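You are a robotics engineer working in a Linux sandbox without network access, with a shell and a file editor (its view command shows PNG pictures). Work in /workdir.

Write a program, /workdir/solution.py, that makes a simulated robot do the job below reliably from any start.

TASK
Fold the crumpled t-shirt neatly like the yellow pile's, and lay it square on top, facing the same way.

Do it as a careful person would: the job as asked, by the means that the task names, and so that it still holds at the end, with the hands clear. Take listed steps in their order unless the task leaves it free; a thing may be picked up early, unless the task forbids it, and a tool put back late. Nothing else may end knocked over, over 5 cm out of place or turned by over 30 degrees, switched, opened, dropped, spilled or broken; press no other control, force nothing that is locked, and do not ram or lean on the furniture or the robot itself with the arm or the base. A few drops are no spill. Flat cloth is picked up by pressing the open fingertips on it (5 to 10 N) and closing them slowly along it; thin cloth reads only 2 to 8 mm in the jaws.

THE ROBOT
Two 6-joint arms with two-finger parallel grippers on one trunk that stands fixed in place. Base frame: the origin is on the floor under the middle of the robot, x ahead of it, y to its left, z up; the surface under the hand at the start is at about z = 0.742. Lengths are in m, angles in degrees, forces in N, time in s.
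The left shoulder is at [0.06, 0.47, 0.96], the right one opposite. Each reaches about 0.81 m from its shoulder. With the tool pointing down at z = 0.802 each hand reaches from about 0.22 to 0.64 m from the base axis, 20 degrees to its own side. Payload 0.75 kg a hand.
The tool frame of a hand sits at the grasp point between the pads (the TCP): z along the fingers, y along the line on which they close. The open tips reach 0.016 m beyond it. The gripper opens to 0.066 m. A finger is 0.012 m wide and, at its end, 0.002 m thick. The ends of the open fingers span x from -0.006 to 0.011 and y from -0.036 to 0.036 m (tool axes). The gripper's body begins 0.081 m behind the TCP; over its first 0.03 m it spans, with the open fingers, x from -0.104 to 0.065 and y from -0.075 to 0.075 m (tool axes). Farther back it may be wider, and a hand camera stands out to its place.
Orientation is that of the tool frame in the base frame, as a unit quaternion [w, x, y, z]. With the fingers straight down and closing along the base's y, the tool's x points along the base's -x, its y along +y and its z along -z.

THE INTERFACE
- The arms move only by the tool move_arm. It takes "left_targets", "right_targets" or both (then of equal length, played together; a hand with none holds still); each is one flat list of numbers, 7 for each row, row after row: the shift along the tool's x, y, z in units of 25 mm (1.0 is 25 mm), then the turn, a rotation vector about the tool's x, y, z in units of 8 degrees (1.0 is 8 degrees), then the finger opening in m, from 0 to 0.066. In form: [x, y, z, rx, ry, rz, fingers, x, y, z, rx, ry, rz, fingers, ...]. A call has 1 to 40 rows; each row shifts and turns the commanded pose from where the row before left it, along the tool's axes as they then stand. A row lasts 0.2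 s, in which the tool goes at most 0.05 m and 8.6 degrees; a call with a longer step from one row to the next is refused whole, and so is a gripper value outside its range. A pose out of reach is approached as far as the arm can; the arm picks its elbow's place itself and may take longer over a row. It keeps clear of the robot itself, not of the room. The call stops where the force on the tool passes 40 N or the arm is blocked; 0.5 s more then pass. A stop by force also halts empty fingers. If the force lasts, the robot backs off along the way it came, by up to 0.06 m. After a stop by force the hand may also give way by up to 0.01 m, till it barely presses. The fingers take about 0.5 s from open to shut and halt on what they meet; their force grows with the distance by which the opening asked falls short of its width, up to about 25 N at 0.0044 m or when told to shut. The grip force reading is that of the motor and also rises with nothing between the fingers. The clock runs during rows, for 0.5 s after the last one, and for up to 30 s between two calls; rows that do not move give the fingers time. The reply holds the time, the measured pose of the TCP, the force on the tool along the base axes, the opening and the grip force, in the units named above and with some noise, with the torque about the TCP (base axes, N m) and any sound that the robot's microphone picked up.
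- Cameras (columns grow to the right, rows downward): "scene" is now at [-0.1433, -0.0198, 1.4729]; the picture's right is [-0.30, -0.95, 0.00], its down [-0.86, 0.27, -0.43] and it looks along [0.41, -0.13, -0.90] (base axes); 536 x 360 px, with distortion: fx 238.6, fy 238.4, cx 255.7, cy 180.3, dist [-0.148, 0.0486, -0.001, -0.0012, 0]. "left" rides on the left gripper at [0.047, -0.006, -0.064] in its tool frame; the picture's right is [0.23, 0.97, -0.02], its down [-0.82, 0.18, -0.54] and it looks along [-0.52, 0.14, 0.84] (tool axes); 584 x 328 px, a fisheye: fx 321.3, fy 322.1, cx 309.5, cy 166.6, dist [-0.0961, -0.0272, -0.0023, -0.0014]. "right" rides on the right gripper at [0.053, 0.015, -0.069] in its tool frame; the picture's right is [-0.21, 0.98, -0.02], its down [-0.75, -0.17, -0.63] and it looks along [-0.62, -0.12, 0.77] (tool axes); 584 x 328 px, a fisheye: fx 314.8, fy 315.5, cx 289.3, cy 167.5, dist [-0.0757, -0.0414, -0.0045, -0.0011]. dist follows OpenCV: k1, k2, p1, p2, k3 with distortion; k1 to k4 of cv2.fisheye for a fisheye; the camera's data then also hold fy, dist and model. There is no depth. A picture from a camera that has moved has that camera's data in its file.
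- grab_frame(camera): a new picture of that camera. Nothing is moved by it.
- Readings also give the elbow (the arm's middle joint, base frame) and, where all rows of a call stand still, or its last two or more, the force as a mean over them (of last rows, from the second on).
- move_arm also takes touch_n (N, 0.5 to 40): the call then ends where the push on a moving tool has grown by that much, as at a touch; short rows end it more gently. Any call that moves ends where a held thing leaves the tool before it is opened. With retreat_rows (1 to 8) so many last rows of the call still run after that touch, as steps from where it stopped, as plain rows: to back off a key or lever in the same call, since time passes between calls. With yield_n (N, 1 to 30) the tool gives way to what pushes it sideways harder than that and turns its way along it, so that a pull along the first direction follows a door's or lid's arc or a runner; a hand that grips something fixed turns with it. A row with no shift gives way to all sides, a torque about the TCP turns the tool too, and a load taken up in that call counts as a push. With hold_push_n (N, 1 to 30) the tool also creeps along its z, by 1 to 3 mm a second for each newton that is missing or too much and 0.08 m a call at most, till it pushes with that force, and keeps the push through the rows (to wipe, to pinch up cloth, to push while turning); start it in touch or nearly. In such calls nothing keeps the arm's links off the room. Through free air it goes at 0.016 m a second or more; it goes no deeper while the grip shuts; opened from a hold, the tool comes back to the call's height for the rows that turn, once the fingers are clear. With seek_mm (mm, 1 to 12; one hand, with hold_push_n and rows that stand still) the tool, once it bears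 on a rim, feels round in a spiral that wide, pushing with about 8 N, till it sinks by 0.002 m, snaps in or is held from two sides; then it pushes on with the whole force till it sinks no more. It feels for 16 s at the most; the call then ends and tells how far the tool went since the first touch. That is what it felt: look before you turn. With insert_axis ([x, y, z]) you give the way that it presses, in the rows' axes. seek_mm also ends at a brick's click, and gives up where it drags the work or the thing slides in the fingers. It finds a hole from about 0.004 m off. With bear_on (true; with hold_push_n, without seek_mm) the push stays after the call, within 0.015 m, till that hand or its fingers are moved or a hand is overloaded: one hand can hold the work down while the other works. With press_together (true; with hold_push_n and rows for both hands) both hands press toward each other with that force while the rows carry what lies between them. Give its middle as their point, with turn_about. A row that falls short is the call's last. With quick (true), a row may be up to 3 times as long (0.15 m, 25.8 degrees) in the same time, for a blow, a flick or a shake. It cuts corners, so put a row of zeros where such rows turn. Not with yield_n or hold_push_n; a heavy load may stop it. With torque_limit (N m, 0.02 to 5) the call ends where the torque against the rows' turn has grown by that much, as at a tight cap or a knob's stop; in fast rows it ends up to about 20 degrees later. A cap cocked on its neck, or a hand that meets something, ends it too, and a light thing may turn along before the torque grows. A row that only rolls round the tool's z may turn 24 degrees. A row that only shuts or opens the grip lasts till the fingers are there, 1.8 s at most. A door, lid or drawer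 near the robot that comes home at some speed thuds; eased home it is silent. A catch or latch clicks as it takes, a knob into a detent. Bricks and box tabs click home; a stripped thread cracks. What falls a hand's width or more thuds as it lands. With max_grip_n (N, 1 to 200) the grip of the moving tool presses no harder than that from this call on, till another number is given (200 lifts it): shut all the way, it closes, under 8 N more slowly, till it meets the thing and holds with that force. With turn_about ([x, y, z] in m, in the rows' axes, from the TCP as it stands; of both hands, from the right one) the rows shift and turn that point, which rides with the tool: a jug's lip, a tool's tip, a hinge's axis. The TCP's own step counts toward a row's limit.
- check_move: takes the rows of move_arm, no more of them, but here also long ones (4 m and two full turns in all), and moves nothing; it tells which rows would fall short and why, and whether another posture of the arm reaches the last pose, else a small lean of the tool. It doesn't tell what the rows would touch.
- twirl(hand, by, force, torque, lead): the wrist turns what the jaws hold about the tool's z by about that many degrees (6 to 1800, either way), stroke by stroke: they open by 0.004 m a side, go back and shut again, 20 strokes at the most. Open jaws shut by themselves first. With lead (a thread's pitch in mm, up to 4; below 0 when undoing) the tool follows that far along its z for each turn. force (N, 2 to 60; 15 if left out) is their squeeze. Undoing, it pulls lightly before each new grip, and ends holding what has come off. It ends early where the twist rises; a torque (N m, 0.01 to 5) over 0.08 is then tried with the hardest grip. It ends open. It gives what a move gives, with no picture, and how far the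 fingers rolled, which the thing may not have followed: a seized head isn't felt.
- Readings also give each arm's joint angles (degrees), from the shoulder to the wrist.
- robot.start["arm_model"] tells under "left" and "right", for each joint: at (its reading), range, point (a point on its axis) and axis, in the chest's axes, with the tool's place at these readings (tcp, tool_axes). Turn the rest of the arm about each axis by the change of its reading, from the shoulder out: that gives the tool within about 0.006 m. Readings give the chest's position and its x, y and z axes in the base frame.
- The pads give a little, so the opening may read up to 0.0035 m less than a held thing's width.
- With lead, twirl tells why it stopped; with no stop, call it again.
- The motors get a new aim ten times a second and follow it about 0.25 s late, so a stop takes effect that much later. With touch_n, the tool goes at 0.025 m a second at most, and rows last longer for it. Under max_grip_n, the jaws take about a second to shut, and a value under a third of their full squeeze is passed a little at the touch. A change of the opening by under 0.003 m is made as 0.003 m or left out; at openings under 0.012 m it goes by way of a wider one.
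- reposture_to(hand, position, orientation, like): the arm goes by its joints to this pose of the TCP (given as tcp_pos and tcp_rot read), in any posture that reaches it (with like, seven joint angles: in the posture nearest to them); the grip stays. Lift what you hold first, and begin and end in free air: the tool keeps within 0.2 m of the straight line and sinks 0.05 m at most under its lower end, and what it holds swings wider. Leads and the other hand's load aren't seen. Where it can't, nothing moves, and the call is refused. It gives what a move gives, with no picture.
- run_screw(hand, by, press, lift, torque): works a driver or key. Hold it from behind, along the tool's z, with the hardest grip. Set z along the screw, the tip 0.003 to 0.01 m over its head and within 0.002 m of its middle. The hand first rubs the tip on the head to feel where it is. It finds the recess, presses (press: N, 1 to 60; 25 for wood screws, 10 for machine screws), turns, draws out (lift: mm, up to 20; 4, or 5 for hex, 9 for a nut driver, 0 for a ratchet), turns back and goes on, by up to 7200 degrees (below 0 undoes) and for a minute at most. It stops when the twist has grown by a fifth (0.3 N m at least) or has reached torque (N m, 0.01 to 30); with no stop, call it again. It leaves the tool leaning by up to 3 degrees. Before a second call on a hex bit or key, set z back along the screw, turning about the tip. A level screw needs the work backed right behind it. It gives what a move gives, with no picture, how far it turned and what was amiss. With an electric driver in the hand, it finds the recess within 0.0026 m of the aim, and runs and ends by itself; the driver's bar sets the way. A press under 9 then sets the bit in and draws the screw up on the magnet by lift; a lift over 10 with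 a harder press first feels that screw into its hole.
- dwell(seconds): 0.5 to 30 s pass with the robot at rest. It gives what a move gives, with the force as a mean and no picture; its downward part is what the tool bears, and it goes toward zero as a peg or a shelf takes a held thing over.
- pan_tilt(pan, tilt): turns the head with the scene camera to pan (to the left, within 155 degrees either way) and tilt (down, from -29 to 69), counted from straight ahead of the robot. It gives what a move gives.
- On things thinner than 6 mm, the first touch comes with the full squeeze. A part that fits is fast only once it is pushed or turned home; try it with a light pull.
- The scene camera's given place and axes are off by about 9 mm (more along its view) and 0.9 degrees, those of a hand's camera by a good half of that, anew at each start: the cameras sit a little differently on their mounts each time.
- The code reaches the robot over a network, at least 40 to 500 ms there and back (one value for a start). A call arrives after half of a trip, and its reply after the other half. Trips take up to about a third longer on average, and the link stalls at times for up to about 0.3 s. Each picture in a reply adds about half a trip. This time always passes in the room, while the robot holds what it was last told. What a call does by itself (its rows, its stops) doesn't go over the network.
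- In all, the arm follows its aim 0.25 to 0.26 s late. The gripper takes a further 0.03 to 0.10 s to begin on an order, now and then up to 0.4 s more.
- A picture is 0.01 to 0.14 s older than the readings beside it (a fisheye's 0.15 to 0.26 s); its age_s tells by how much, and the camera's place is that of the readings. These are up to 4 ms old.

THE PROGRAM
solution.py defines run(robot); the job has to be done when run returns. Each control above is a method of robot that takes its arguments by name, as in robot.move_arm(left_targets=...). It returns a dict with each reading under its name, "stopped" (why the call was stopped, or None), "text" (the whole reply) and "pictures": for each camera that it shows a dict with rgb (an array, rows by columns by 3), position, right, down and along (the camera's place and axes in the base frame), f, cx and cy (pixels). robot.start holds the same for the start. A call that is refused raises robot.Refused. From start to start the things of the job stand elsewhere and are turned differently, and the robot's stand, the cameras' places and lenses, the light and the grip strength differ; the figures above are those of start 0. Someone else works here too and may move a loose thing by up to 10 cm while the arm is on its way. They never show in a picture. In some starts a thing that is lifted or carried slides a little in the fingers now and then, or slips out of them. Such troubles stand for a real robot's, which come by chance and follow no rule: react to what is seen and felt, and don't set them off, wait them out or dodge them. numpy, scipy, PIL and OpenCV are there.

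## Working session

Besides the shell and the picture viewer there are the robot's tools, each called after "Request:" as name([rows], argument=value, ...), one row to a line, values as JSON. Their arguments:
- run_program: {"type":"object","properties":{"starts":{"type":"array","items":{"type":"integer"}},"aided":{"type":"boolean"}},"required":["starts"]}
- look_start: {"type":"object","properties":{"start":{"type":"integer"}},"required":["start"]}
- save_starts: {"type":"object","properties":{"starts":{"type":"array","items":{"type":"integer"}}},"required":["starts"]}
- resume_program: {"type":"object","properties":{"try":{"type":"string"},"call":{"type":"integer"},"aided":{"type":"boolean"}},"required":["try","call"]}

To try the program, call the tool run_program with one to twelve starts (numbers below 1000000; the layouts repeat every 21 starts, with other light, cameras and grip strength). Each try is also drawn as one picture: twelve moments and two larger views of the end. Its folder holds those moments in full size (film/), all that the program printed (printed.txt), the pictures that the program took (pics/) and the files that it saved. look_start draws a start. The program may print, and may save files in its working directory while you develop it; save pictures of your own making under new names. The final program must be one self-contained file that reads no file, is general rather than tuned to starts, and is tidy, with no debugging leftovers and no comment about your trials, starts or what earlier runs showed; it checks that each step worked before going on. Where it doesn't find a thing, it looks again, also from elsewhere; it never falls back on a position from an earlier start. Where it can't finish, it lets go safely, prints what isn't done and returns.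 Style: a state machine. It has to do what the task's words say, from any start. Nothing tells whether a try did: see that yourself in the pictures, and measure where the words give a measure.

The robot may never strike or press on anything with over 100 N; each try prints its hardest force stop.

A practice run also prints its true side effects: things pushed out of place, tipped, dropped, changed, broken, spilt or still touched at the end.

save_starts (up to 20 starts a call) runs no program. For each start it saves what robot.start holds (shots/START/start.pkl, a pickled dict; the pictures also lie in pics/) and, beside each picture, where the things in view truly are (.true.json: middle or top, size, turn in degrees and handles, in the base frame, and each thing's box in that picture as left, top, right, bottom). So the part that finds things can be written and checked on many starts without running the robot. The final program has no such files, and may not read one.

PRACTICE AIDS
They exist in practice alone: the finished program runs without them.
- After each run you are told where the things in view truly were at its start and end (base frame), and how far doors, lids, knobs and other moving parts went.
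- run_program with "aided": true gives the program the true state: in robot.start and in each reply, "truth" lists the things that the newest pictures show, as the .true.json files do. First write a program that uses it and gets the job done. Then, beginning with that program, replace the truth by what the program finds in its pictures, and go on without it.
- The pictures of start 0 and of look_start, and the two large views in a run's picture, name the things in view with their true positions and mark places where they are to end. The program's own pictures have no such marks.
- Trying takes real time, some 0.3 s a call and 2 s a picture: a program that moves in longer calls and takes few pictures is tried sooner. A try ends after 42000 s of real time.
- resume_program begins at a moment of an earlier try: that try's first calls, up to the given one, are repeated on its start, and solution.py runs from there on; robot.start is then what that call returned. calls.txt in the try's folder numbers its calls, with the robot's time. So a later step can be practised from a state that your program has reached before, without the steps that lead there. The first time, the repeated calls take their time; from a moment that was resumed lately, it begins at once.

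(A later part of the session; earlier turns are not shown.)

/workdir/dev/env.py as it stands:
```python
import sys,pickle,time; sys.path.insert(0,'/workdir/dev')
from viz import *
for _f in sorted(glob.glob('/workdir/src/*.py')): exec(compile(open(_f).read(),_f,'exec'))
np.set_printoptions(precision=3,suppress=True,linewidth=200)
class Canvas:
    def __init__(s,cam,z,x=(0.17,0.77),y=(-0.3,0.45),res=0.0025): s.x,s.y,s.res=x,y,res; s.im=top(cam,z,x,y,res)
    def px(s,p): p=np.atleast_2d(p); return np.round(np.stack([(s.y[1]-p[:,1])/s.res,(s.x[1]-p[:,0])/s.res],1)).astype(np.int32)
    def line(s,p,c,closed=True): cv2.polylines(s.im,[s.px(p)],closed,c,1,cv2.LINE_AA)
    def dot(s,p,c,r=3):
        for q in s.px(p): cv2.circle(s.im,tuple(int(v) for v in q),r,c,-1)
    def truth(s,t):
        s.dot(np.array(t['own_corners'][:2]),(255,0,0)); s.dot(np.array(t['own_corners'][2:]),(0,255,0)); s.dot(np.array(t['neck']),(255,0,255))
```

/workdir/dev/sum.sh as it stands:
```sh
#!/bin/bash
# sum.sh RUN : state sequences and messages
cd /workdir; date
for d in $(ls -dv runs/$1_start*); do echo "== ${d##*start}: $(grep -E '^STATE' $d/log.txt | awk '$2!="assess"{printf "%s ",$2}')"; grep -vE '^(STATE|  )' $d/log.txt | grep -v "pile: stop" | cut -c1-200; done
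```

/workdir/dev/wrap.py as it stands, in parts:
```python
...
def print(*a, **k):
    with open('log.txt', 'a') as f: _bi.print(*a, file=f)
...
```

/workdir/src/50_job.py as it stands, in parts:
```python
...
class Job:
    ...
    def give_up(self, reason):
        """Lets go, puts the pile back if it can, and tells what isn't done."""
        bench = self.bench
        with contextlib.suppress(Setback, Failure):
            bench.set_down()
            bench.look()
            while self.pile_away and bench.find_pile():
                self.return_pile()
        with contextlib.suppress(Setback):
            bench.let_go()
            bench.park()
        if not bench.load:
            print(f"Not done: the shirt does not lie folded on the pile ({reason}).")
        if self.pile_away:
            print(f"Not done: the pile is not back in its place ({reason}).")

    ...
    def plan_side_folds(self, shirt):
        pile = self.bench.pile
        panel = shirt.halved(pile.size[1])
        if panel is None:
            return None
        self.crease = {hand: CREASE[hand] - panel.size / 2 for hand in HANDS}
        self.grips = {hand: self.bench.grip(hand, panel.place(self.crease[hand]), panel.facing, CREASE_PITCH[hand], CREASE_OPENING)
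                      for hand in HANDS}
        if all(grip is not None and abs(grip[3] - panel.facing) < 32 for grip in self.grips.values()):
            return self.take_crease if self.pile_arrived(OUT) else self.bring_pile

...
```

Request:
run_program(starts=[2,23,1,3,4,0,10,11,14,16,17,8], aided=true)

```text
start 2: the program ran to its end; ended at 208 s after 116 calls; force stops 0; side effects: none; picture: runs/054_start2/film.png
truly, at the start (base frame, m): yellow souvenir t-shirt middle [0.459, -0.115, 0.768], its own corners (two of the hem, then the upper outer ends) [[0.394, -0.113, 0.741], [0.443, -0.19, 0.741], [0.479, -0.209, 0.741], [0.396, -0.045, 0.741]], the middle of its top edge [0.561, -0.11, 0.741], 20% lying open; folded yellow t-shirt middle [0.445, -0.505, 0.771], turned -88.0 degrees; folded yellow t-shirt middle [0.458, -0.496, 0.75], turned -90.0 degrees
truly, at the end (base frame, m): yellow souvenir t-shirt middle [0.428, -0.516, 0.794], its own corners (two of the hem, then the upper outer ends) [[0.51, -0.53, 0.795], [0.488, -0.556, 0.798], [0.433, -0.461, 0.791], [0.466, -0.576, 0.782]], the middle of its top edge [0.546, -0.486, 0.783], 26% lying open; folded yellow t-shirt middle [0.444, -0.508, 0.771], turned -87.0 degrees; folded yellow t-shirt middle [0.455, -0.503, 0.75], turned -87.0 degrees

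start 23: the program ran to its end; ended at 220 s after 127 calls; force stops 0; side effects: none; picture: runs/054_start23/film.png
truly, at the start (base frame, m): yellow souvenir t-shirt middle [0.459, -0.115, 0.768], its own corners (two of the hem, then the upper outer ends) [[0.394, -0.113, 0.741], [0.443, -0.19, 0.741], [0.479, -0.209, 0.741], [0.396, -0.045, 0.741]], the middle of its top edge [0.561, -0.11, 0.741], 20% lying open; folded yellow t-shirt middle [0.445, -0.505, 0.771], turned -88.0 degrees; folded yellow t-shirt middle [0.458, -0.496, 0.75], turned -90.0 degrees
truly, at the end (base frame, m): yellow souvenir t-shirt middle [0.419, -0.508, 0.791], its own corners (two of the hem, then the upper outer ends) [[0.5, -0.484, 0.786], [0.48, -0.518, 0.788], [0.453, -0.455, 0.79], [0.455, -0.557, 0.782]], the middle of its top edge [0.54, -0.482, 0.784], 30% lying open; folded yellow t-shirt middle [0.444, -0.505, 0.771], turned -87.0 degrees; folded yellow t-shirt middle [0.455, -0.499, 0.75], turned -87.0 degrees

start 1: the program ran to its end; ended at 212 s after 119 calls; force stops 0; side effects: none; picture: runs/054_start1/film.png
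truly, at the start (base frame, m): yellow souvenir t-shirt middle [0.494, 0.022, 0.767], its own corners (two of the hem, then the upper outer ends) [[0.432, 0.045, 0.741], [0.454, -0.044, 0.741], [0.482, -0.074, 0.74], [0.456, 0.108, 0.74]], the middle of its top edge [0.592, -0.006, 0.741], 20% lying open; folded yellow t-shirt middle [0.505, -0.301, 0.77], turned -95.0 degrees; folded yellow t-shirt middle [0.515, -0.304, 0.749], turned -98.0 degrees
truly, at the end (base frame, m): yellow souvenir t-shirt middle [0.482, -0.293, 0.793], its own corners (two of the hem, then the upper outer ends) [[0.557, -0.296, 0.791], [0.542, -0.319, 0.791], [0.461, -0.247, 0.796], [0.541, -0.324, 0.782]], the middle of its top edge [0.605, -0.31, 0.782], 28% lying open

start 3: the program ran to its end; ended at 191 s after 113 calls; force stops 0; side effects: none; picture: runs/054_start3/film.png
truly, at the start (base frame, m): yellow souvenir t-shirt middle [0.492, -0.047, 0.765], its own corners (two of the hem, then the upper outer ends) [[0.428, -0.035, 0.739], [0.464, -0.119, 0.739], [0.496, -0.144, 0.738], [0.441, 0.031, 0.738]], the middle of its top edge [0.593, -0.059, 0.739], 21% lying open
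truly, at the end (base frame, m): yellow souvenir t-shirt middle [0.537, -0.426, 0.791], its own corners (two of the hem, then the upper outer ends) [[0.624, -0.417, 0.788], [0.622, -0.444, 0.785], [0.55, -0.385, 0.793], [0.567, -0.462, 0.78]], the middle of its top edge [0.655, -0.424, 0.786], 28% lying open; folded yellow t-shirt middle [0.536, -0.43, 0.768], turned -88.0 degrees

start 4: the program ran to its end; ended at 175 s after 96 calls; force stops 0; side effects: none; picture: runs/054_start4/film.png
truly, at the start (base frame, m): yellow souvenir t-shirt middle [0.408, -0.011, 0.765], its own corners (two of the hem, then the upper outer ends) [[0.357, 0.03, 0.739], [0.35, -0.061, 0.739], [0.367, -0.098, 0.738], [0.4, 0.082, 0.738]], the middle of its top edge [0.493, -0.068, 0.739], 20% lying open; folded yellow t-shirt middle [0.351, -0.306, 0.768], turned -118.0 degrees; folded yellow t-shirt middle [0.359, -0.303, 0.747], turned -121.0 degrees
truly, at the end (base frame, m): yellow souvenir t-shirt middle [0.329, -0.294, 0.791], its own corners (two of the hem, then the upper outer ends) [[0.414, -0.323, 0.783], [0.388, -0.333, 0.78], [0.355, -0.252, 0.788], [0.361, -0.351, 0.78]], the middle of its top edge [0.429, -0.354, 0.78], 28% lying open; folded yellow t-shirt middle [0.342, -0.306, 0.768], turned -114.0 degrees; folded yellow t-shirt middle [0.348, -0.307, 0.747], turned -114.0 degrees

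start 0: the program ran to its end; ended at 174 s after 95 calls; force stops 0; side effects: none; picture: runs/054_start0/film.png
truly, at the start (base frame, m): yellow souvenir t-shirt middle [0.412, 0.068, 0.77], its own corners (two of the hem, then the upper outer ends) [[0.347, 0.073, 0.744], [0.392, -0.007, 0.744], [0.427, -0.027, 0.743], [0.352, 0.14, 0.743]], the middle of its top edge [0.514, 0.068, 0.744], 20% lying open; folded yellow t-shirt middle [0.323, -0.268, 0.773], turned -83.0 degrees; folded yellow t-shirt middle [0.335, -0.26, 0.752], turned -86.0 degrees
truly, at the end (base frame, m): yellow souvenir t-shirt middle [0.32, -0.271, 0.797], its own corners (two of the hem, then the upper outer ends) [[0.372, -0.328, 0.787], [0.406, -0.284, 0.787], [0.336, -0.225, 0.793], [0.359, -0.328, 0.789]], the middle of its top edge [0.44, -0.244, 0.786], 25% lying open; folded yellow t-shirt middle [0.341, -0.267, 0.773], turned -90.0 degrees

start 10: the program ran to its end; ended at 185 s after 107 calls; force stops 0; side effects: none; picture: runs/054_start10/film.png
truly, at the start (base frame, m): yellow souvenir t-shirt middle [0.372, -0.171, 0.768], its own corners (two of the hem, then the upper outer ends) [[0.306, -0.172, 0.742], [0.359, -0.247, 0.742], [0.396, -0.264, 0.741], [0.306, -0.105, 0.741]], the middle of its top edge [0.473, -0.162, 0.742], 20% lying open; folded yellow t-shirt middle [0.323, -0.483, 0.771], turned -114.0 degrees; folded yellow t-shirt middle [0.333, -0.481, 0.75], turned -117.0 degrees
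truly, at the end (base frame, m): yellow souvenir t-shirt middle [0.335, -0.47, 0.794], its own corners (two of the hem, then the upper outer ends) [[0.411, -0.496, 0.783], [0.372, -0.524, 0.802], [0.357, -0.428, 0.791], [0.363, -0.525, 0.783]], the middle of its top edge [0.441, -0.518, 0.784], 28% lying open; folded yellow t-shirt middle [0.348, -0.478, 0.771], turned -113.0 degrees; folded yellow t-shirt middle [0.36, -0.481, 0.75], turned -111.0 degrees

start 11: the program ran to its end; ended at 225 s after 118 calls; force stops 0; side effects: none; picture: runs/054_start11/film.png
truly, at the start (base frame, m): yellow souvenir t-shirt middle [0.437, -0.104, 0.776], its own corners (two of the hem, then the upper outer ends) [[0.372, -0.097, 0.75], [0.414, -0.178, 0.75], [0.449, -0.2, 0.749], [0.38, -0.03, 0.749]], the middle of its top edge [0.538, -0.108, 0.75], 21% lying open; folded yellow t-shirt middle [0.47, -0.344, 0.779], turned -95.0 degrees; folded yellow t-shirt middle [0.48, -0.346, 0.758], turned -98.0 degrees
truly, at the end (base frame, m): yellow souvenir t-shirt middle [0.451, -0.324, 0.801], its own corners (two of the hem, then the upper outer ends) [[0.532, -0.325, 0.791], [0.529, -0.343, 0.796], [0.467, -0.279, 0.799], [0.477, -0.378, 0.791]], the middle of its top edge [0.564, -0.308, 0.794], 27% lying open; folded yellow t-shirt middle [0.466, -0.331, 0.779], turned -88.0 degrees

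start 14: the program ran to its end; ended at 200 s after 119 calls; force stops 0; side effects: none; picture: runs/054_start14/film.png
truly, at the start (base frame, m): yellow souvenir t-shirt middle [0.402, -0.078, 0.777], its own corners (two of the hem, then the upper outer ends) [[0.338, -0.066, 0.751], [0.375, -0.15, 0.751], [0.408, -0.174, 0.75], [0.351, 0.0, 0.75]], the middle of its top edge [0.504, -0.089, 0.751], 20% lying open; folded yellow t-shirt middle [0.465, -0.431, 0.78], turned -105.0 degrees
truly, at the end (base frame, m): yellow souvenir t-shirt middle [0.449, -0.409, 0.803], its own corners (two of the hem, then the upper outer ends) [[0.523, -0.433, 0.798], [0.521, -0.447, 0.792], [0.462, -0.367, 0.8], [0.487, -0.444, 0.792]], the middle of its top edge [0.561, -0.435, 0.792], 28% lying open; folded yellow t-shirt middle [0.459, -0.418, 0.78], turned -101.0 degrees; folded yellow t-shirt middle [0.455, -0.428, 0.759], turned -100.0 degrees

start 16: the program ran to its end; ended at 202 s after 108 calls; force stops 0; side effects: none; picture: runs/054_start16/film.png
truly, at the start (base frame, m): yellow souvenir t-shirt middle [0.466, -0.033, 0.759], its own corners (two of the hem, then the upper outer ends) [[0.402, -0.019, 0.733], [0.437, -0.104, 0.733], [0.469, -0.129, 0.732], [0.416, 0.046, 0.732]], the middle of its top edge [0.567, -0.046, 0.733], 20% lying open; folded yellow t-shirt middle [0.339, -0.306, 0.762], turned -86.0 degrees; folded yellow t-shirt middle [0.349, -0.302, 0.741], turned -88.0 degrees
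truly, at the end (base frame, m): yellow souvenir t-shirt middle [0.332, -0.305, 0.784], its own corners (two of the hem, then the upper outer ends) [[0.421, -0.279, 0.776], [0.398, -0.321, 0.774], [0.347, -0.295, 0.778], [0.381, -0.344, 0.774]], the middle of its top edge [0.448, -0.281, 0.774], 29% lying open; folded yellow t-shirt middle [0.34, -0.315, 0.762], turned -87.0 degrees; folded yellow t-shirt middle [0.348, -0.308, 0.741], turned -87.0 degrees

start 17: the program ran to its end; ended at 192 s after 113 calls; force stops 0; side effects: none; picture: runs/054_start17/film.png
truly, at the start (base frame, m): yellow souvenir t-shirt middle [0.447, -0.15, 0.766], its own corners (two of the hem, then the upper outer ends) [[0.384, -0.133, 0.739], [0.414, -0.22, 0.739], [0.445, -0.247, 0.739], [0.402, -0.069, 0.739]], the middle of its top edge [0.547, -0.17, 0.739], 21% lying open; folded yellow t-shirt middle [0.463, -0.401, 0.769], turned -97.0 degrees; folded yellow t-shirt middle [0.473, -0.4, 0.748], turned -100.0 degrees
truly, at the end (base frame, m): yellow souvenir t-shirt middle [0.443, -0.398, 0.792], its own corners (two of the hem, then the upper outer ends) [[0.544, -0.386, 0.781], [0.52, -0.408, 0.787], [0.464, -0.357, 0.794], [0.47, -0.441, 0.781]], the middle of its top edge [0.553, -0.421, 0.784], 27% lying open; folded yellow t-shirt middle [0.457, -0.404, 0.769], turned -102.0 degrees; folded yellow t-shirt middle [0.453, -0.407, 0.748], turned -100.0 degrees

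start 8: the program ran to its end; ended at 200 s after 106 calls; force stops 0; side effects: none; picture: runs/054_start8/film.png
truly, at the start (base frame, m): yellow souvenir t-shirt middle [0.403, 0.071, 0.76], its own corners (two of the hem, then the upper outer ends) [[0.339, 0.062, 0.734], [0.4, -0.006, 0.734], [0.439, -0.019, 0.733], [0.33, 0.129, 0.733]], the middle of its top edge [0.503, 0.092, 0.734], 20% lying open; folded yellow t-shirt middle [0.424, -0.266, 0.763], turned -56.0 degrees; folded yellow t-shirt middle [0.429, -0.261, 0.742], turned -59.0 degrees
truly, at the end (base frame, m): yellow souvenir t-shirt middle [0.406, -0.272, 0.786], its own corners (two of the hem, then the upper outer ends) [[0.483, -0.2, 0.775], [0.475, -0.217, 0.778], [0.399, -0.233, 0.783], [0.449, -0.309, 0.775]], the middle of its top edge [0.49, -0.202, 0.789], 27% lying open
```

```bash
cd /workdir; dev/sum.sh 054 | grep -vE "^(PUSH|HALVED|The shirt)" | sed 's/survey feel_table//; s/bring_pile/b/g; s/return_pile/r/g; s/np.float64//; s/array//'; python3 dev/size.py 054
```

```text
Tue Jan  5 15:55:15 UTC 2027
== 0:  spread_by_corners spread_by_hem fold_in_half b b take_crease fold_onto_pile inspect smooth inspect r r inspect 
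DISORDER 0.41 (([0.006, 0.01 ]), -3) ((0.04), [[-107, -82], [83, -80], [111, 67], [-129, 51]])
DISORDER 0.4 (([0.004, 0.01 ]), -3) ((0.038), [[-100, -92], [81, -82], [111, 67], [-130, 52]])
DISORDER 0.27 (([0.005, 0.011]), -3) ((0.038), [[-131, 56], [-101, -88], [81, -76], [111, 73]])
== 1:  spread_by_corners spread_by_hem recover spread_by_hem fold_in_half recover fold_in_half b b take_crease fold_onto_pile inspect smooth inspect r r r inspect 
spread_by_hem: a pinch came up empty
fold_in_half: a pinch came up empty
DISORDER 0.43 (([ 0.011, -0.008]), 1) ((0.043), [[-108, -64], [119, -61], [107, 93], [-105, 86]])
DISORDER 0.45 (([ 0.011, -0.004]), 0) ((0.032), [[-114, -64], [104, -74], [107, 98], [-106, 90]])
DISORDER 0.26 (([ 0.01 , -0.003]), 0) ((0.036), [[-105, 91], [-113, -64], [122, -57], [107, 100]])
== 2:  spread_by_corners spread_by_hem fold_in_half recover fold_in_half b b b take_crease fold_onto_pile inspect smooth inspect r r r inspect 
fold_in_half: a pinch came up empty
DISORDER 0.45 (([0.005, 0.011]), 0) ((0.039), [[-107, -97], [91, -78], [109, 74], [-121, 55]])
DISORDER 0.41 (([0.005, 0.01 ]), 2) ((0.035), [[-122, 53], [-105, -108], [91, -78], [109, 73]])
DISORDER 0.34 (([0.005, 0.01 ]), 2) ((0.034), [[-132, 64], [-114, -98], [83, -68], [100, 84]])
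== 3:  spread_by_corners spread_by_hem fold_in_half b b b take_crease fold_onto_pile inspect smooth inspect r r r r inspect 
DISORDER 0.45 (([ 0.008, -0.006]), -1) ((0.039), [[-102, -73], [104, -79], [104, 83], [-101, 75]])
DISORDER 0.45 (([ 0.006, -0.005]), -1) ((0.039), [[-103, -81], [103, -79], [104, 83], [-102, 76]])
DISORDER 0.16 (([ 0.005, -0.005]), -1) ((0.038), [[-106, 72], [-98, -85], [100, -79], [99, 91]])
== 4:  spread_by_corners spread_by_hem fold_in_half b b take_crease fold_onto_pile inspect smooth inspect r r inspect 
DISORDER 0.17 (([-0.004,  0.001]), 1) ((0.041), [[-121, -74], [92, -80], [88, 98], [-115, 83]])
DISORDER 0.17 (([-0.004, -0.   ]), 1) ((0.041), [[-121, -81], [91, -83], [83, 102], [-115, 82]])
DISORDER 0.1 (([-0.004, -0.   ]), 1) ((0.042), [[-125, -76], [88, -86], [88, 96], [-114, 86]])
== 8:  spread_by_corners spread_by_hem spread_by_hem fold_in_half b take_crease fold_onto_pile inspect smooth inspect r r r inspect 
DISORDER 0.17 (([-0.003,  0.   ]), 1) ((0.04), [[-111, -82], [84, -89], [97, 81], [-107, 75]])
DISORDER 0.16 (([-0.004,  0.002]), 1) ((0.04), [[-109, -85], [84, -88], [98, 81], [-107, 76]])
DISORDER 0.12 (([-0.005,  0.001]), 1) ((0.039), [[-116, 69], [-108, -84], [86, -82], [79, 102]])
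== 10:  spread_by_corners spread_by_hem fold_in_half b b b take_crease fold_onto_pile inspect smooth inspect r r r inspect 
DISORDER 0.32 (([-0.001, -0.003]), 3) ((0.039), [[-113, -80], [99, -83], [83, 101], [-114, 74]])
DISORDER 0.32 (([-0.001, -0.002]), 3) ((0.039), [[-112, -83], [100, -82], [83, 101], [-114, 74]])
DISORDER 0.22 (([-0.001, -0.003]), 3) ((0.038), [[-109, -87], [102, -81], [87, 94], [-116, 71]])
== 11:  spread_by_corners spread_by_hem spread_by_hem fold_in_half b b take_crease fold_onto_pile inspect smooth inspect r r r r inspect 
DISORDER 0.33 (([-0.008,  0.008]), 2) ((0.037), [[-110, -69], [91, -79], [82, 100], [-119, 82]])
DISORDER 0.38 (([-0.01 ,  0.009]), 2) ((0.033), [[-112, -77], [91, -76], [88, 95], [-119, 83]])
DISORDER 0.24 (([-0.01 ,  0.009]), 1) ((0.033), [[-111, 78], [-111, -81], [92, -81], [88, 92]])
== 14:  spread_by_corners spread_by_hem fold_in_half b b b take_crease fold_onto_pile inspect smooth inspect r r r r r inspect 
DISORDER 0.38 (([0.01 , 0.002]), 2) ((0.033), [[-106, -86], [94, -82], [95, 105], [-116, 83]])
DISORDER 0.32 (([0.008, 0.002]), 2) ((0.033), [[-107, -90], [94, -83], [95, 105], [-116, 83]])
DISORDER 0.21 (([0.008, 0.002]), 2) ((0.036), [[-108, -82], [92, -75], [94, 111], [-117, 90]])
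== 16:  spread_by_corners spread_by_hem fold_in_half b take_crease recover take_crease fold_onto_pile inspect smooth inspect clear_pile fetch recover inspect r r inspect 
take_crease: a pinch took the upper half only
DISORDER 0.8 (([0.006, 0.02 ]), 0) ((0.046), [[-94, -92], [92, -88], [100, 108], [-111, 88]])
DISORDER 1.04 (([0.007, 0.026]), 0) ((0.031), [[-104, -85], [96, -85], [99, 110], [-112, 90]])
inspect: the shirt does not lie square on the pile
fetch: a pinch came up empty
DISORDER 0.98 (([0.006, 0.025]), 0) ((0.031), [[-105, -87], [90, -84], [99, 110], [-112, 90]])
DISORDER 0.61 (([0.006, 0.025]), 0) ((0.031), [[-114, 95], [-114, -81], [81, -86], [99, 104]])
== 17:  spread_by_corners spread_by_hem fold_in_half b b b take_crease fold_onto_pile inspect smooth inspect r r r r inspect 
DISORDER 0.21 (([-0.005, -0.   ]), 1) ((0.034), [[-115, 86], [-112, -82], [92, -84], [79, 98]])
DISORDER 0.18 (([-0.005, -0.   ]), 1) ((0.033), [[-115, 87], [-114, -85], [94, -83], [79, 99]])
DISORDER 0.1 (([-0.003,  0.001]), 1) ((0.037), [[-115, 91], [-115, -83], [90, -84], [78, 100]])
== 23:  spread_by_corners spread_by_hem spread_by_hem fold_in_half recover fold_in_half b b b take_crease fold_onto_pile inspect smooth inspect r r r inspect 
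fold_in_half: a pinch came up empty
DISORDER 0.74 (([-0.011,  0.007]), 6) ((0.034), [[-138, 65], [-126, -98], [96, -84], [80, 97]])
DISORDER 0.73 (([-0.011,  0.002]), 6) ((0.028), [[-138, 64], [-125, -106], [94, -91], [80, 95]])
DISORDER 0.59 (([-0.011,  0.002]), 6) ((0.027), [[-148, 68], [-129, -102], [92, -77], [66, 105]])
054_start0   fit 189 | L   89 R  -92 W  181 far  106 near -120 | L   86 R  -91 W  177 far  117 near -132 | L   86 R  -90 W  176 far  117 near -132
054_start1   fit 186 | L   89 R  -91 W  180 far  107 near -123 | L   98 R  -88 W  186 far  116 near -135 | L  101 R  -88 W  189 far  116 near -135
054_start2   fit 186 | L   89 R  -92 W  181 far  108 near -120 | L   88 R  -96 W  184 far  116 near -132 | L   88 R -105 W  193 far  115 near -132
054_start3   fit 187 | L   90 R  -91 W  181 far  107 near -120 | L   96 R  -90 W  186 far  134 near -132 | L   96 R  -91 W  187 far  133 near -132
054_start4   fit 183 | L   91 R  -92 W  183 far  108 near -119 | L  103 R  -90 W  193 far  105 near -131 | L  103 R  -92 W  195 far  104 near -131
054_start8   fit 188 | L   89 R  -92 W  181 far  106 near -122 | L   96 R  -91 W  187 far  112 near -135 | L   96 R  -93 W  189 far  110 near -135
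054_start10  fit 185 | L   90 R  -94 W  184 far  108 near -115 | L  100 R  -92 W  192 far  109 near -127 | L  101 R  -93 W  194 far  107 near -127
054_start11  fit 187 | L   90 R  -90 W  180 far  107 near -122 | L   98 R  -86 W  184 far  107 near -135 | L  100 R  -87 W  187 far  104 near -135
054_start14  fit 189 | L   90 R  -93 W  183 far  108 near -122 | L  104 R  -90 W  194 far  119 near -134 | L  104 R  -94 W  198 far  113 near -134
054_start16  fit 188 | L   89 R  -94 W  183 far  106 near -123 | L  109 R  -91 W  200 far  116 near -135 | L  112 R  -95 W  207 far  111 near -135
054_start17  fit 188 | L   89 R  -93 W  182 far  108 near -122 | L   98 R  -91 W  189 far  105 near -134 | L   98 R  -95 W  193 far  105 near -134
054_start23  fit 186 | L   88 R  -93 W  181 far  108 near -120 | L  101 R -101 W  202 far  108 near -140 | L   99 R -110 W  209 far  109 near -139
```

View /workdir/m1.png

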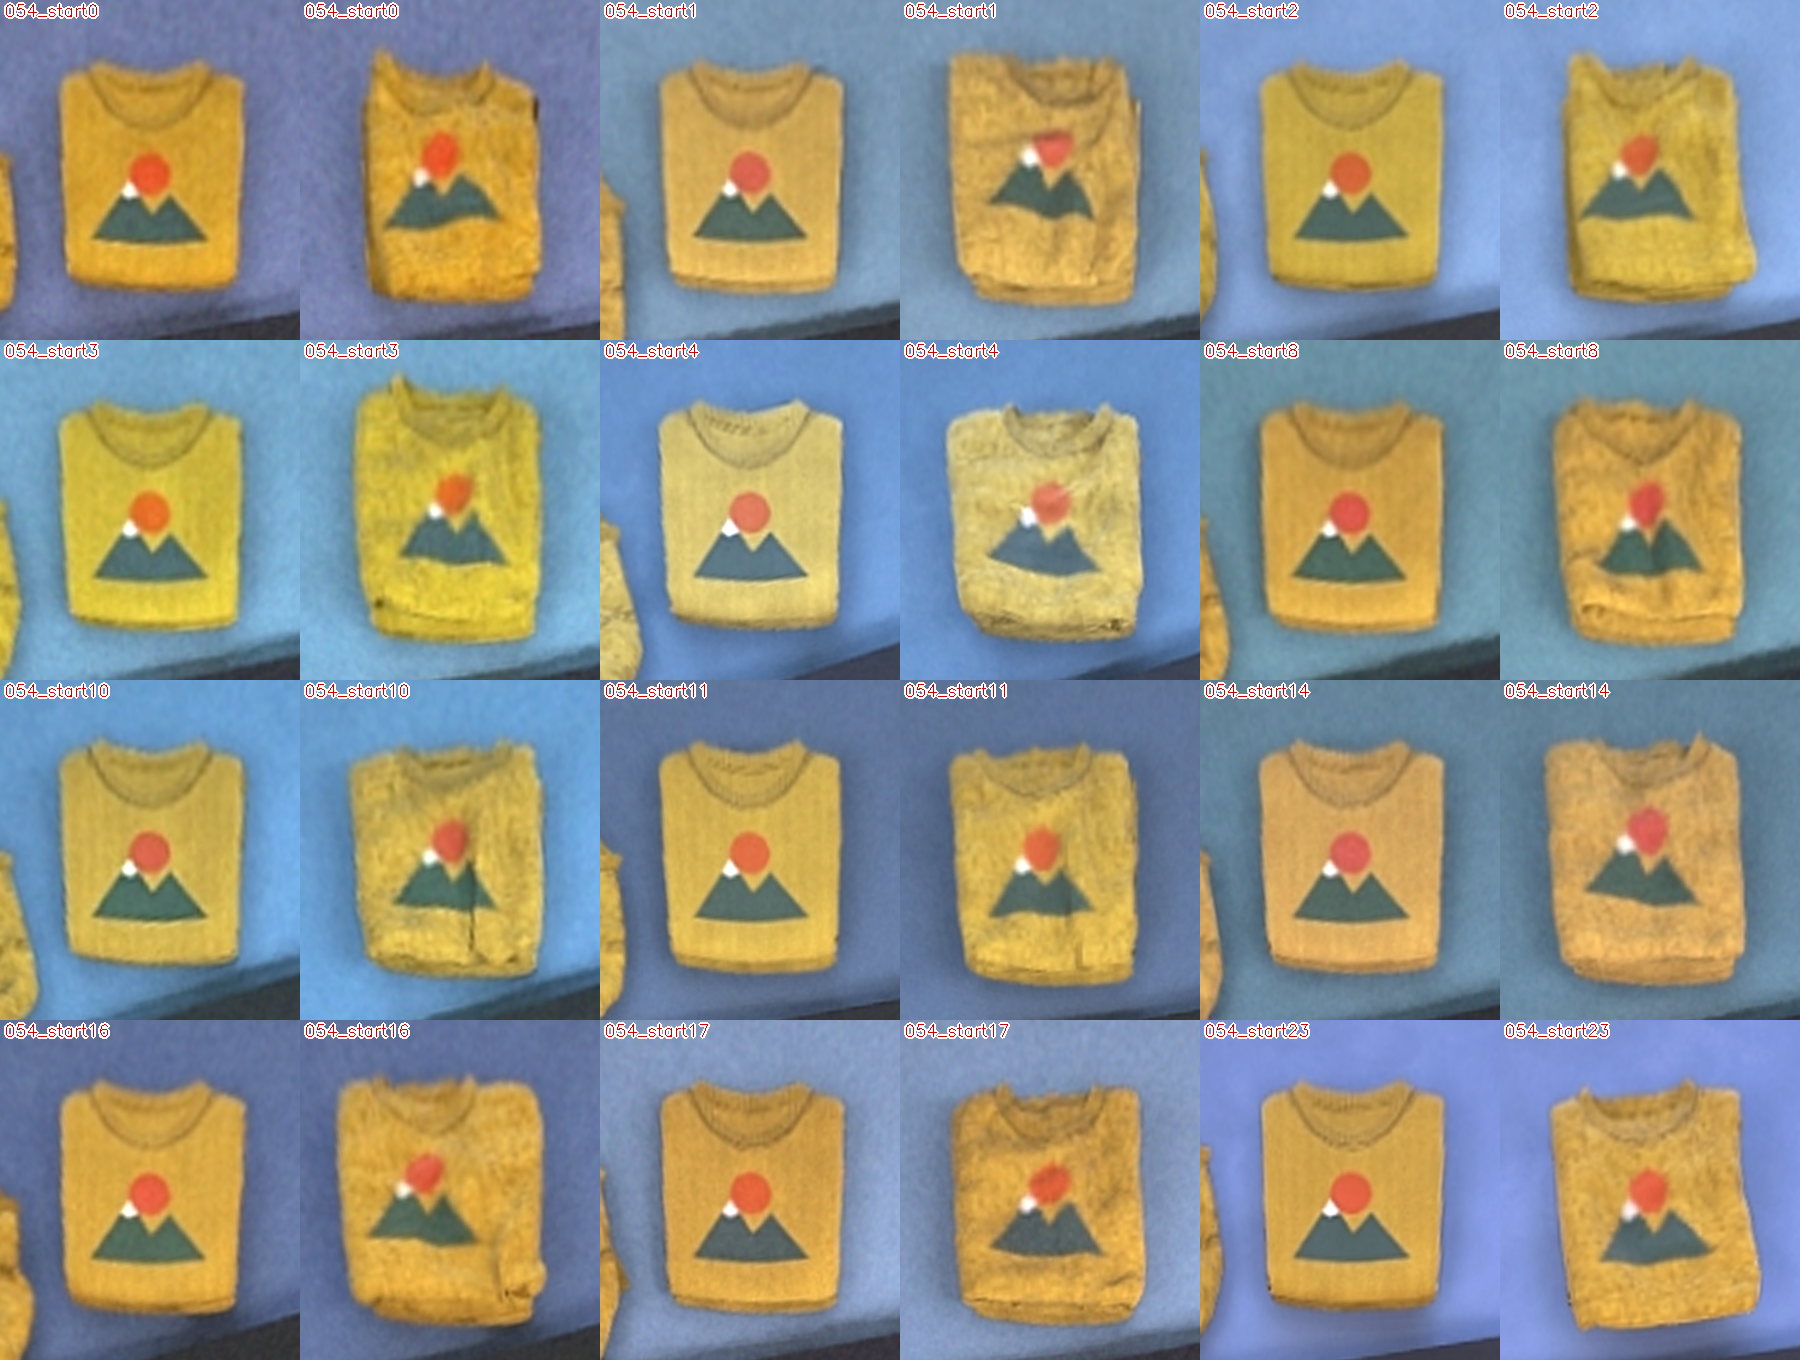

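```bash
cd /workdir; cat > dev/crease.py <<'E'
import sys,glob,re
for run in sys.argv[1:]:
  for d in sorted(glob.glob(f'runs/{run}_start*'),key=lambda d:int(d.split('start')[1])):
    L=open(d+'/log.txt').read().split('\n')
    for i,l in enumerate(L):
        if l.startswith('STATE take_crease'):
            j=next(k for k in range(i+1,len(L)) if L[k].startswith('STATE'))
            rows=[x for x in L[i:j] if ' goal ' in x][-2:]
            w=[tuple(map(float,re.search(r' w (\S+) (\S+)',x).groups())) for x in rows]
            out=d[5:].ljust(13)+' '.join(f'{a*1e3:.1f}/{b:.0f}={a*1e3+0.04*b:.1f}' for a,b in w)
            if L[j].startswith('STATE fold_onto'):
                m=next(k for k in range(j+1,len(L)) if L[k].startswith('STATE'))
                rows=[x for x in L[j:m] if ' goal ' in x]
                out+='  turn '+' '.join(re.search(r'err (\[.*?\])',x).group(1) for x in rows[4:6])+' end '+' '.join(re.search(r'err (\[.*?\])',x).group(1)+re.search(r' w (\S+)',x).group(1) for x in rows[6:8])
            h=[x for x in L[:i] if x.startswith('HALVED')][-1]
            print(out, re.sub(r'array|np.float64|[(),]','',h)[7:])
E
python3 dev/crease.py 052 053 054
```

```text
052_start0   5.8/18=6.5 8.0/11=8.4  turn [ -4.  -2. -14.] [-3. -2. -7.] end [ 0.  4. -8.]0.0052 [ -3.  -1. -12.]0.0076 0.56 [0.432 0.123] -66.8 [0.222 0.189] [ 0.008 -0.   ]
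052_start2   7.5/11=7.9 6.4/9=6.8  turn [ -2.  -1. -17.] [ -3.   1. -11.] end [  1.   6. -13.]0.0066 [ -6.   3. -13.]0.0062 0.55 [0.428 0.128] -68.4 [0.227 0.185] [0.006 0.   ]
052_start6   7.0/9=7.4 6.1/10=6.5  turn [ -3.  -2. -14.] [-4. -2. -8.] end [ 2.  5. -9.]0.0064 [ -6.   3. -11.]0.0049 0.56 [0.429 0.124] -69.1 [0.227 0.188] [ 0.002 -0.   ]
052_start7   4.6/33=5.9 6.6/7=6.9  turn [ -0.   2. -14.] [ -4.  -1. -11.] end [ 1.  7. -8.]0.0042 [ -1.   3. -12.]0.0063 0.59 [0.423 0.137] -70.1 [0.221 0.186] [0. 0.]
052_start8   4.8/6=5.0 6.7/12=7.2  turn [  2.   1. -14.] [-4. -1. -9.] end [ 6.  7. -9.]0.0044 [ -4.  -0. -12.]0.0065 0.54 [0.43 0.13] -69.6 [0.216 0.188] [ 0. -0.]
052_start9   6.9/8=7.2 5.9/21=6.7  turn [ -4.  -2. -12.] [ -6.  -1. -10.] end [-0.  3. -6.]0.0061 [ -4.   3. -13.]0.0057 0.58 [0.439 0.13 ] -70.8 [0.228 0.186] [ 0.001 -0.   ]
052_start12  6.6/4=6.7 7.3/20=8.1  turn [ -1.  -0. -15.] [-3. -2. -8.] end [ 3.  6. -9.]0.0059 [ -4.   3. -11.]0.0066 0.57 [0.427 0.133] -69.3 [0.223 0.184] [-0.001 -0.   ]
052_start15  7.4/5=7.6 6.9/9=7.3  turn [ -1.  -0. -14.] [ -3.  -1. -14.] end [  2.   8. -10.]0.0069 [ -3.   1. -13.]0.0064 0.55 [0.434 0.133] -71.6 [0.225 0.185] [ 0.001 -0.   ]
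052_start23  6.2/12=6.7 4.7/33=6.0  turn [  2.  -2. -14.] [ -5.  -1. -10.] end [ 6.  6. -6.]0.0047 [ -6.   2. -11.]0.0039 0.54 [0.444 0.122] -71.2 [0.234 0.186] [ 0. -0.]
052_start44  7.4/5=7.6 6.6/8=6.9  turn [ -3.  -1. -16.] [-4. -1. -6.] end [  1.   6. -11.]0.004 [ -6.   3. -12.]0.0062 0.6 [0.436 0.126] -69.1 [0.241 0.186] [ 0.012 -0.   ]
052_start107 7.0/10=7.4 6.1/19=6.9  turn [  1.  -0. -13.] [-7.  1. -7.] end [  7.   9. -10.]0.0061 [ -6.   3. -13.]0.0058 0.59 [0.444 0.128] -70.5 [0.228 0.186] [-0.001  0.   ]
053_start1   3.4/33=4.7 6.8/9=7.2  turn [  0.  -1. -15.] [-2. -1. -6.] end [ 4.  3. -7.]0.0028 [ -2.   1. -12.]0.0065 0.6 [0.427 0.132] -70.2 [0.225 0.186] [-0.002 -0.   ]
053_start2   6.8/8=7.1 6.8/15=7.4  turn [ -1.   1. -15.] [ -3.  -2. -12.] end [ 0.  4. -9.]0.0064 [ -6.   1. -12.]0.0062 0.58 [0.42  0.127] -69.1 [0.236 0.186] [0.012 0.   ]
053_start3   6.9/8=7.2 5.1/34=6.4  turn [  1.   1. -14.] [-3. -3. -7.] end [ 6.  5. -8.]0.0058 [ 0. -2. -8.]0.0046 0.57 [0.436 0.136] -68.4 [0.22  0.186] [-0.006  0.   ]
053_start4   6.6/17=7.3 7.5/15=8.1  turn [  0.   0. -15.] [-4. -2. -8.] end [ 4.  8. -7.]0.0051 [ -5.   2. -10.]0.0067 0.56 [0.428 0.135] -69.1 [0.217 0.184] [-0.004 -0.   ]
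053_start5   6.6/19=7.4 4.6/31=5.8  turn [ -3.  -1. -14.] [ -5.   2. -16.] end [ 2.  8. -8.]0.0053 [ -6.   4. -12.]0.0042 0.58 [0.43  0.136] -68.2 [0.221 0.184] [0.001 0.   ]
053_start10  3.2/28=4.3 5.6/20=6.4  turn [ -2.  -3. -14.] [-3. -1. -7.] end [-1.  4. -8.]0.0032 [-3.  1. -7.]0.0056 0.58 [0.428 0.131] -67.3 [0.222 0.185] [ 0.001 -0.   ]
053_start11  4.5/24=5.5 4.8/24=5.7  turn [ -2.  -1. -15.] [ -2.  -3. -11.] end [  2.   7. -11.]0.0034 [ -4.   1. -11.]0.0045 0.56 [0.425 0.129] -66.8 [0.227 0.186] [-0.006  0.   ]
053_start14  6.3/16=6.9 7.0/5=7.2  turn [  2.  -1. -13.] [ -6.   0. -10.] end [ 1.  5. -9.]0.0057 [ -4.   0. -12.]0.0067 0.59 [0.436 0.136] -68.0 [0.217 0.188] [-0.001 -0.   ]
053_start16  6.3/12=6.8 4.5/33=5.8  turn [ -2.  -1. -11.] [-5.  2. -8.] end [ 3.  4. -9.]0.0045 [ -5.   2. -11.]0.0042 0.6 [0.432 0.128] -71.0 [0.227 0.188] [ 0.004 -0.   ]
053_start17  4.6/26=5.7 4.8/26=5.9  turn [ -1.  -1. -12.] [ -6.  -1. -10.] end [ 1.  3. -6.]0.0037 [-4.  0. -9.]0.0045 0.58 [0.433 0.131] -70.2 [0.223 0.188] [-0.002  0.   ]
053_start18  7.1/10=7.5 5.3/33=6.6  turn [ -2.  -1. -14.] [ -4.  -1. -12.] end [ 1.  3. -6.]0.0062 [ -2.   3. -10.]0.005 0.57 [0.409 0.13 ] -71.6 [0.224 0.182] [ 0.003 -0.   ]
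053_start23  3.9/5=4.1 4.7/9=5.1  turn [ -5.  -1. -11.] [ -5.  -1. -10.] end [ 1.  3. -8.]0.0039 [ -4.   1. -12.]0.0044 0.58 [0.428 0.127] -71.2 [0.232 0.186] [0.012 0.   ]
054_start0   7.8/10=8.2 4.2/25=5.2  turn [ -2.  -0. -12.] [-2.  1. -6.] end [-0.  3. -8.]0.006 [ -1.   4. -11.]0.004 0.57 [0.432 0.13 ] -69.4 [0.225 0.189] [ 0.006 -0.   ]
054_start1   4.7/33=6.0 7.1/12=7.6  turn [ -1.  -0. -14.] [ -2.  -2. -14.] end [  4.   6. -10.]0.0037 [ -3.   4. -13.]0.0068 0.6 [0.415 0.132] -67.0 [0.236 0.186] [ 0.005 -0.   ]
054_start2   4.6/34=5.9 6.6/15=7.2  turn [  1.   1. -14.] [ -5.  -3. -10.] end [ 5.  3. -9.]0.0039 [ -6.   2. -11.]0.0066 0.59 [0.43  0.134] -65.3 [0.229 0.186] [0.01 0.  ]
054_start3   5.0/6=5.2 6.7/9=7.1  turn [  1.   2. -12.] [-1. -4. -7.] end [ 4.  5. -5.]0.0043 [ -0.  -2. -10.]0.0067 0.58 [0.435 0.136] -67.5 [0.222 0.187] [-0.002 -0.   ]
054_start4   6.9/15=7.5 6.6/10=7.0  turn [ -2.   4. -16.] [ -7.   1. -13.] end [  1.   6. -10.]0.0062 [ -7.   3. -12.]0.0062 0.56 [0.431 0.13 ] -68.9 [0.221 0.183] [0. 0.]
054_start8   6.7/4=6.9 6.3/10=6.7  turn [ -2.  -1. -14.] [ -7.   1. -12.] end [ 2.  6. -9.]0.004 [ -6.  -0. -13.]0.0048 0.56 [0.442 0.138] -68.3 [0.219 0.188] [-0.005 -0.   ]
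054_start10  6.8/6=7.1 7.6/4=7.8  turn [ -1.  -2. -14.] [-4. -1. -7.] end [ 1.  3. -7.]0.006 [-2. -0. -7.]0.0072 0.57 [0.434 0.134] -67.6 [0.219 0.185] [ 0.002 -0.   ]
054_start11  4.2/24=5.2 6.7/8=7.0  turn [ -1.  -1. -13.] [ -2.  -2. -14.] end [ 4.  4. -6.]0.0034 [ -3.   3. -13.]0.0064 0.57 [0.425 0.128] -69.9 [0.229 0.187] [-0.001 -0.   ]
054_start14  5.3/16=5.9 7.0/5=7.2  turn [  1.  -0. -16.] [-7.  0. -8.] end [  2.   6. -12.]0.0047 [ -4.  -1. -12.]0.0067 0.59 [0.427 0.134] -67.2 [0.223 0.189] [ 0.002 -0.   ]
054_start16  5.4/5=5.6 3.9/9=4.2 0.6 [0.439 0.125] -71.6 [0.229 0.188] [0.002 0.   ]
054_start16  6.9/12=7.4 6.0/11=6.4  turn [ -1.   2. -14.] [ -4.   1. -11.] end [  6.   9. -11.]0.0066 [ -2.  -1. -11.]0.0048 0.58 [0.417 0.12 ] -70.5 [0.233 0.188] [0.003 0.   ]
054_start17  7.2/8=7.5 5.7/19=6.5  turn [ -1.  -1. -13.] [-6. -1. -8.] end [ -1.   3. -10.]0.0066 [ -4.   1. -10.]0.0056 0.6 [0.443 0.136] -69.3 [0.225 0.188] [-0.003  0.   ]
054_start23  6.2/8=6.5 6.2/13=6.7  turn [ -2.  -1. -16.] [-6. -1. -9.] end [ 4.  4. -8.]0.0047 [ -5.   6. -12.]0.0052 0.58 [0.45 0.13] -67.7 [0.241 0.186] [ 0.001 -0.   ]
```

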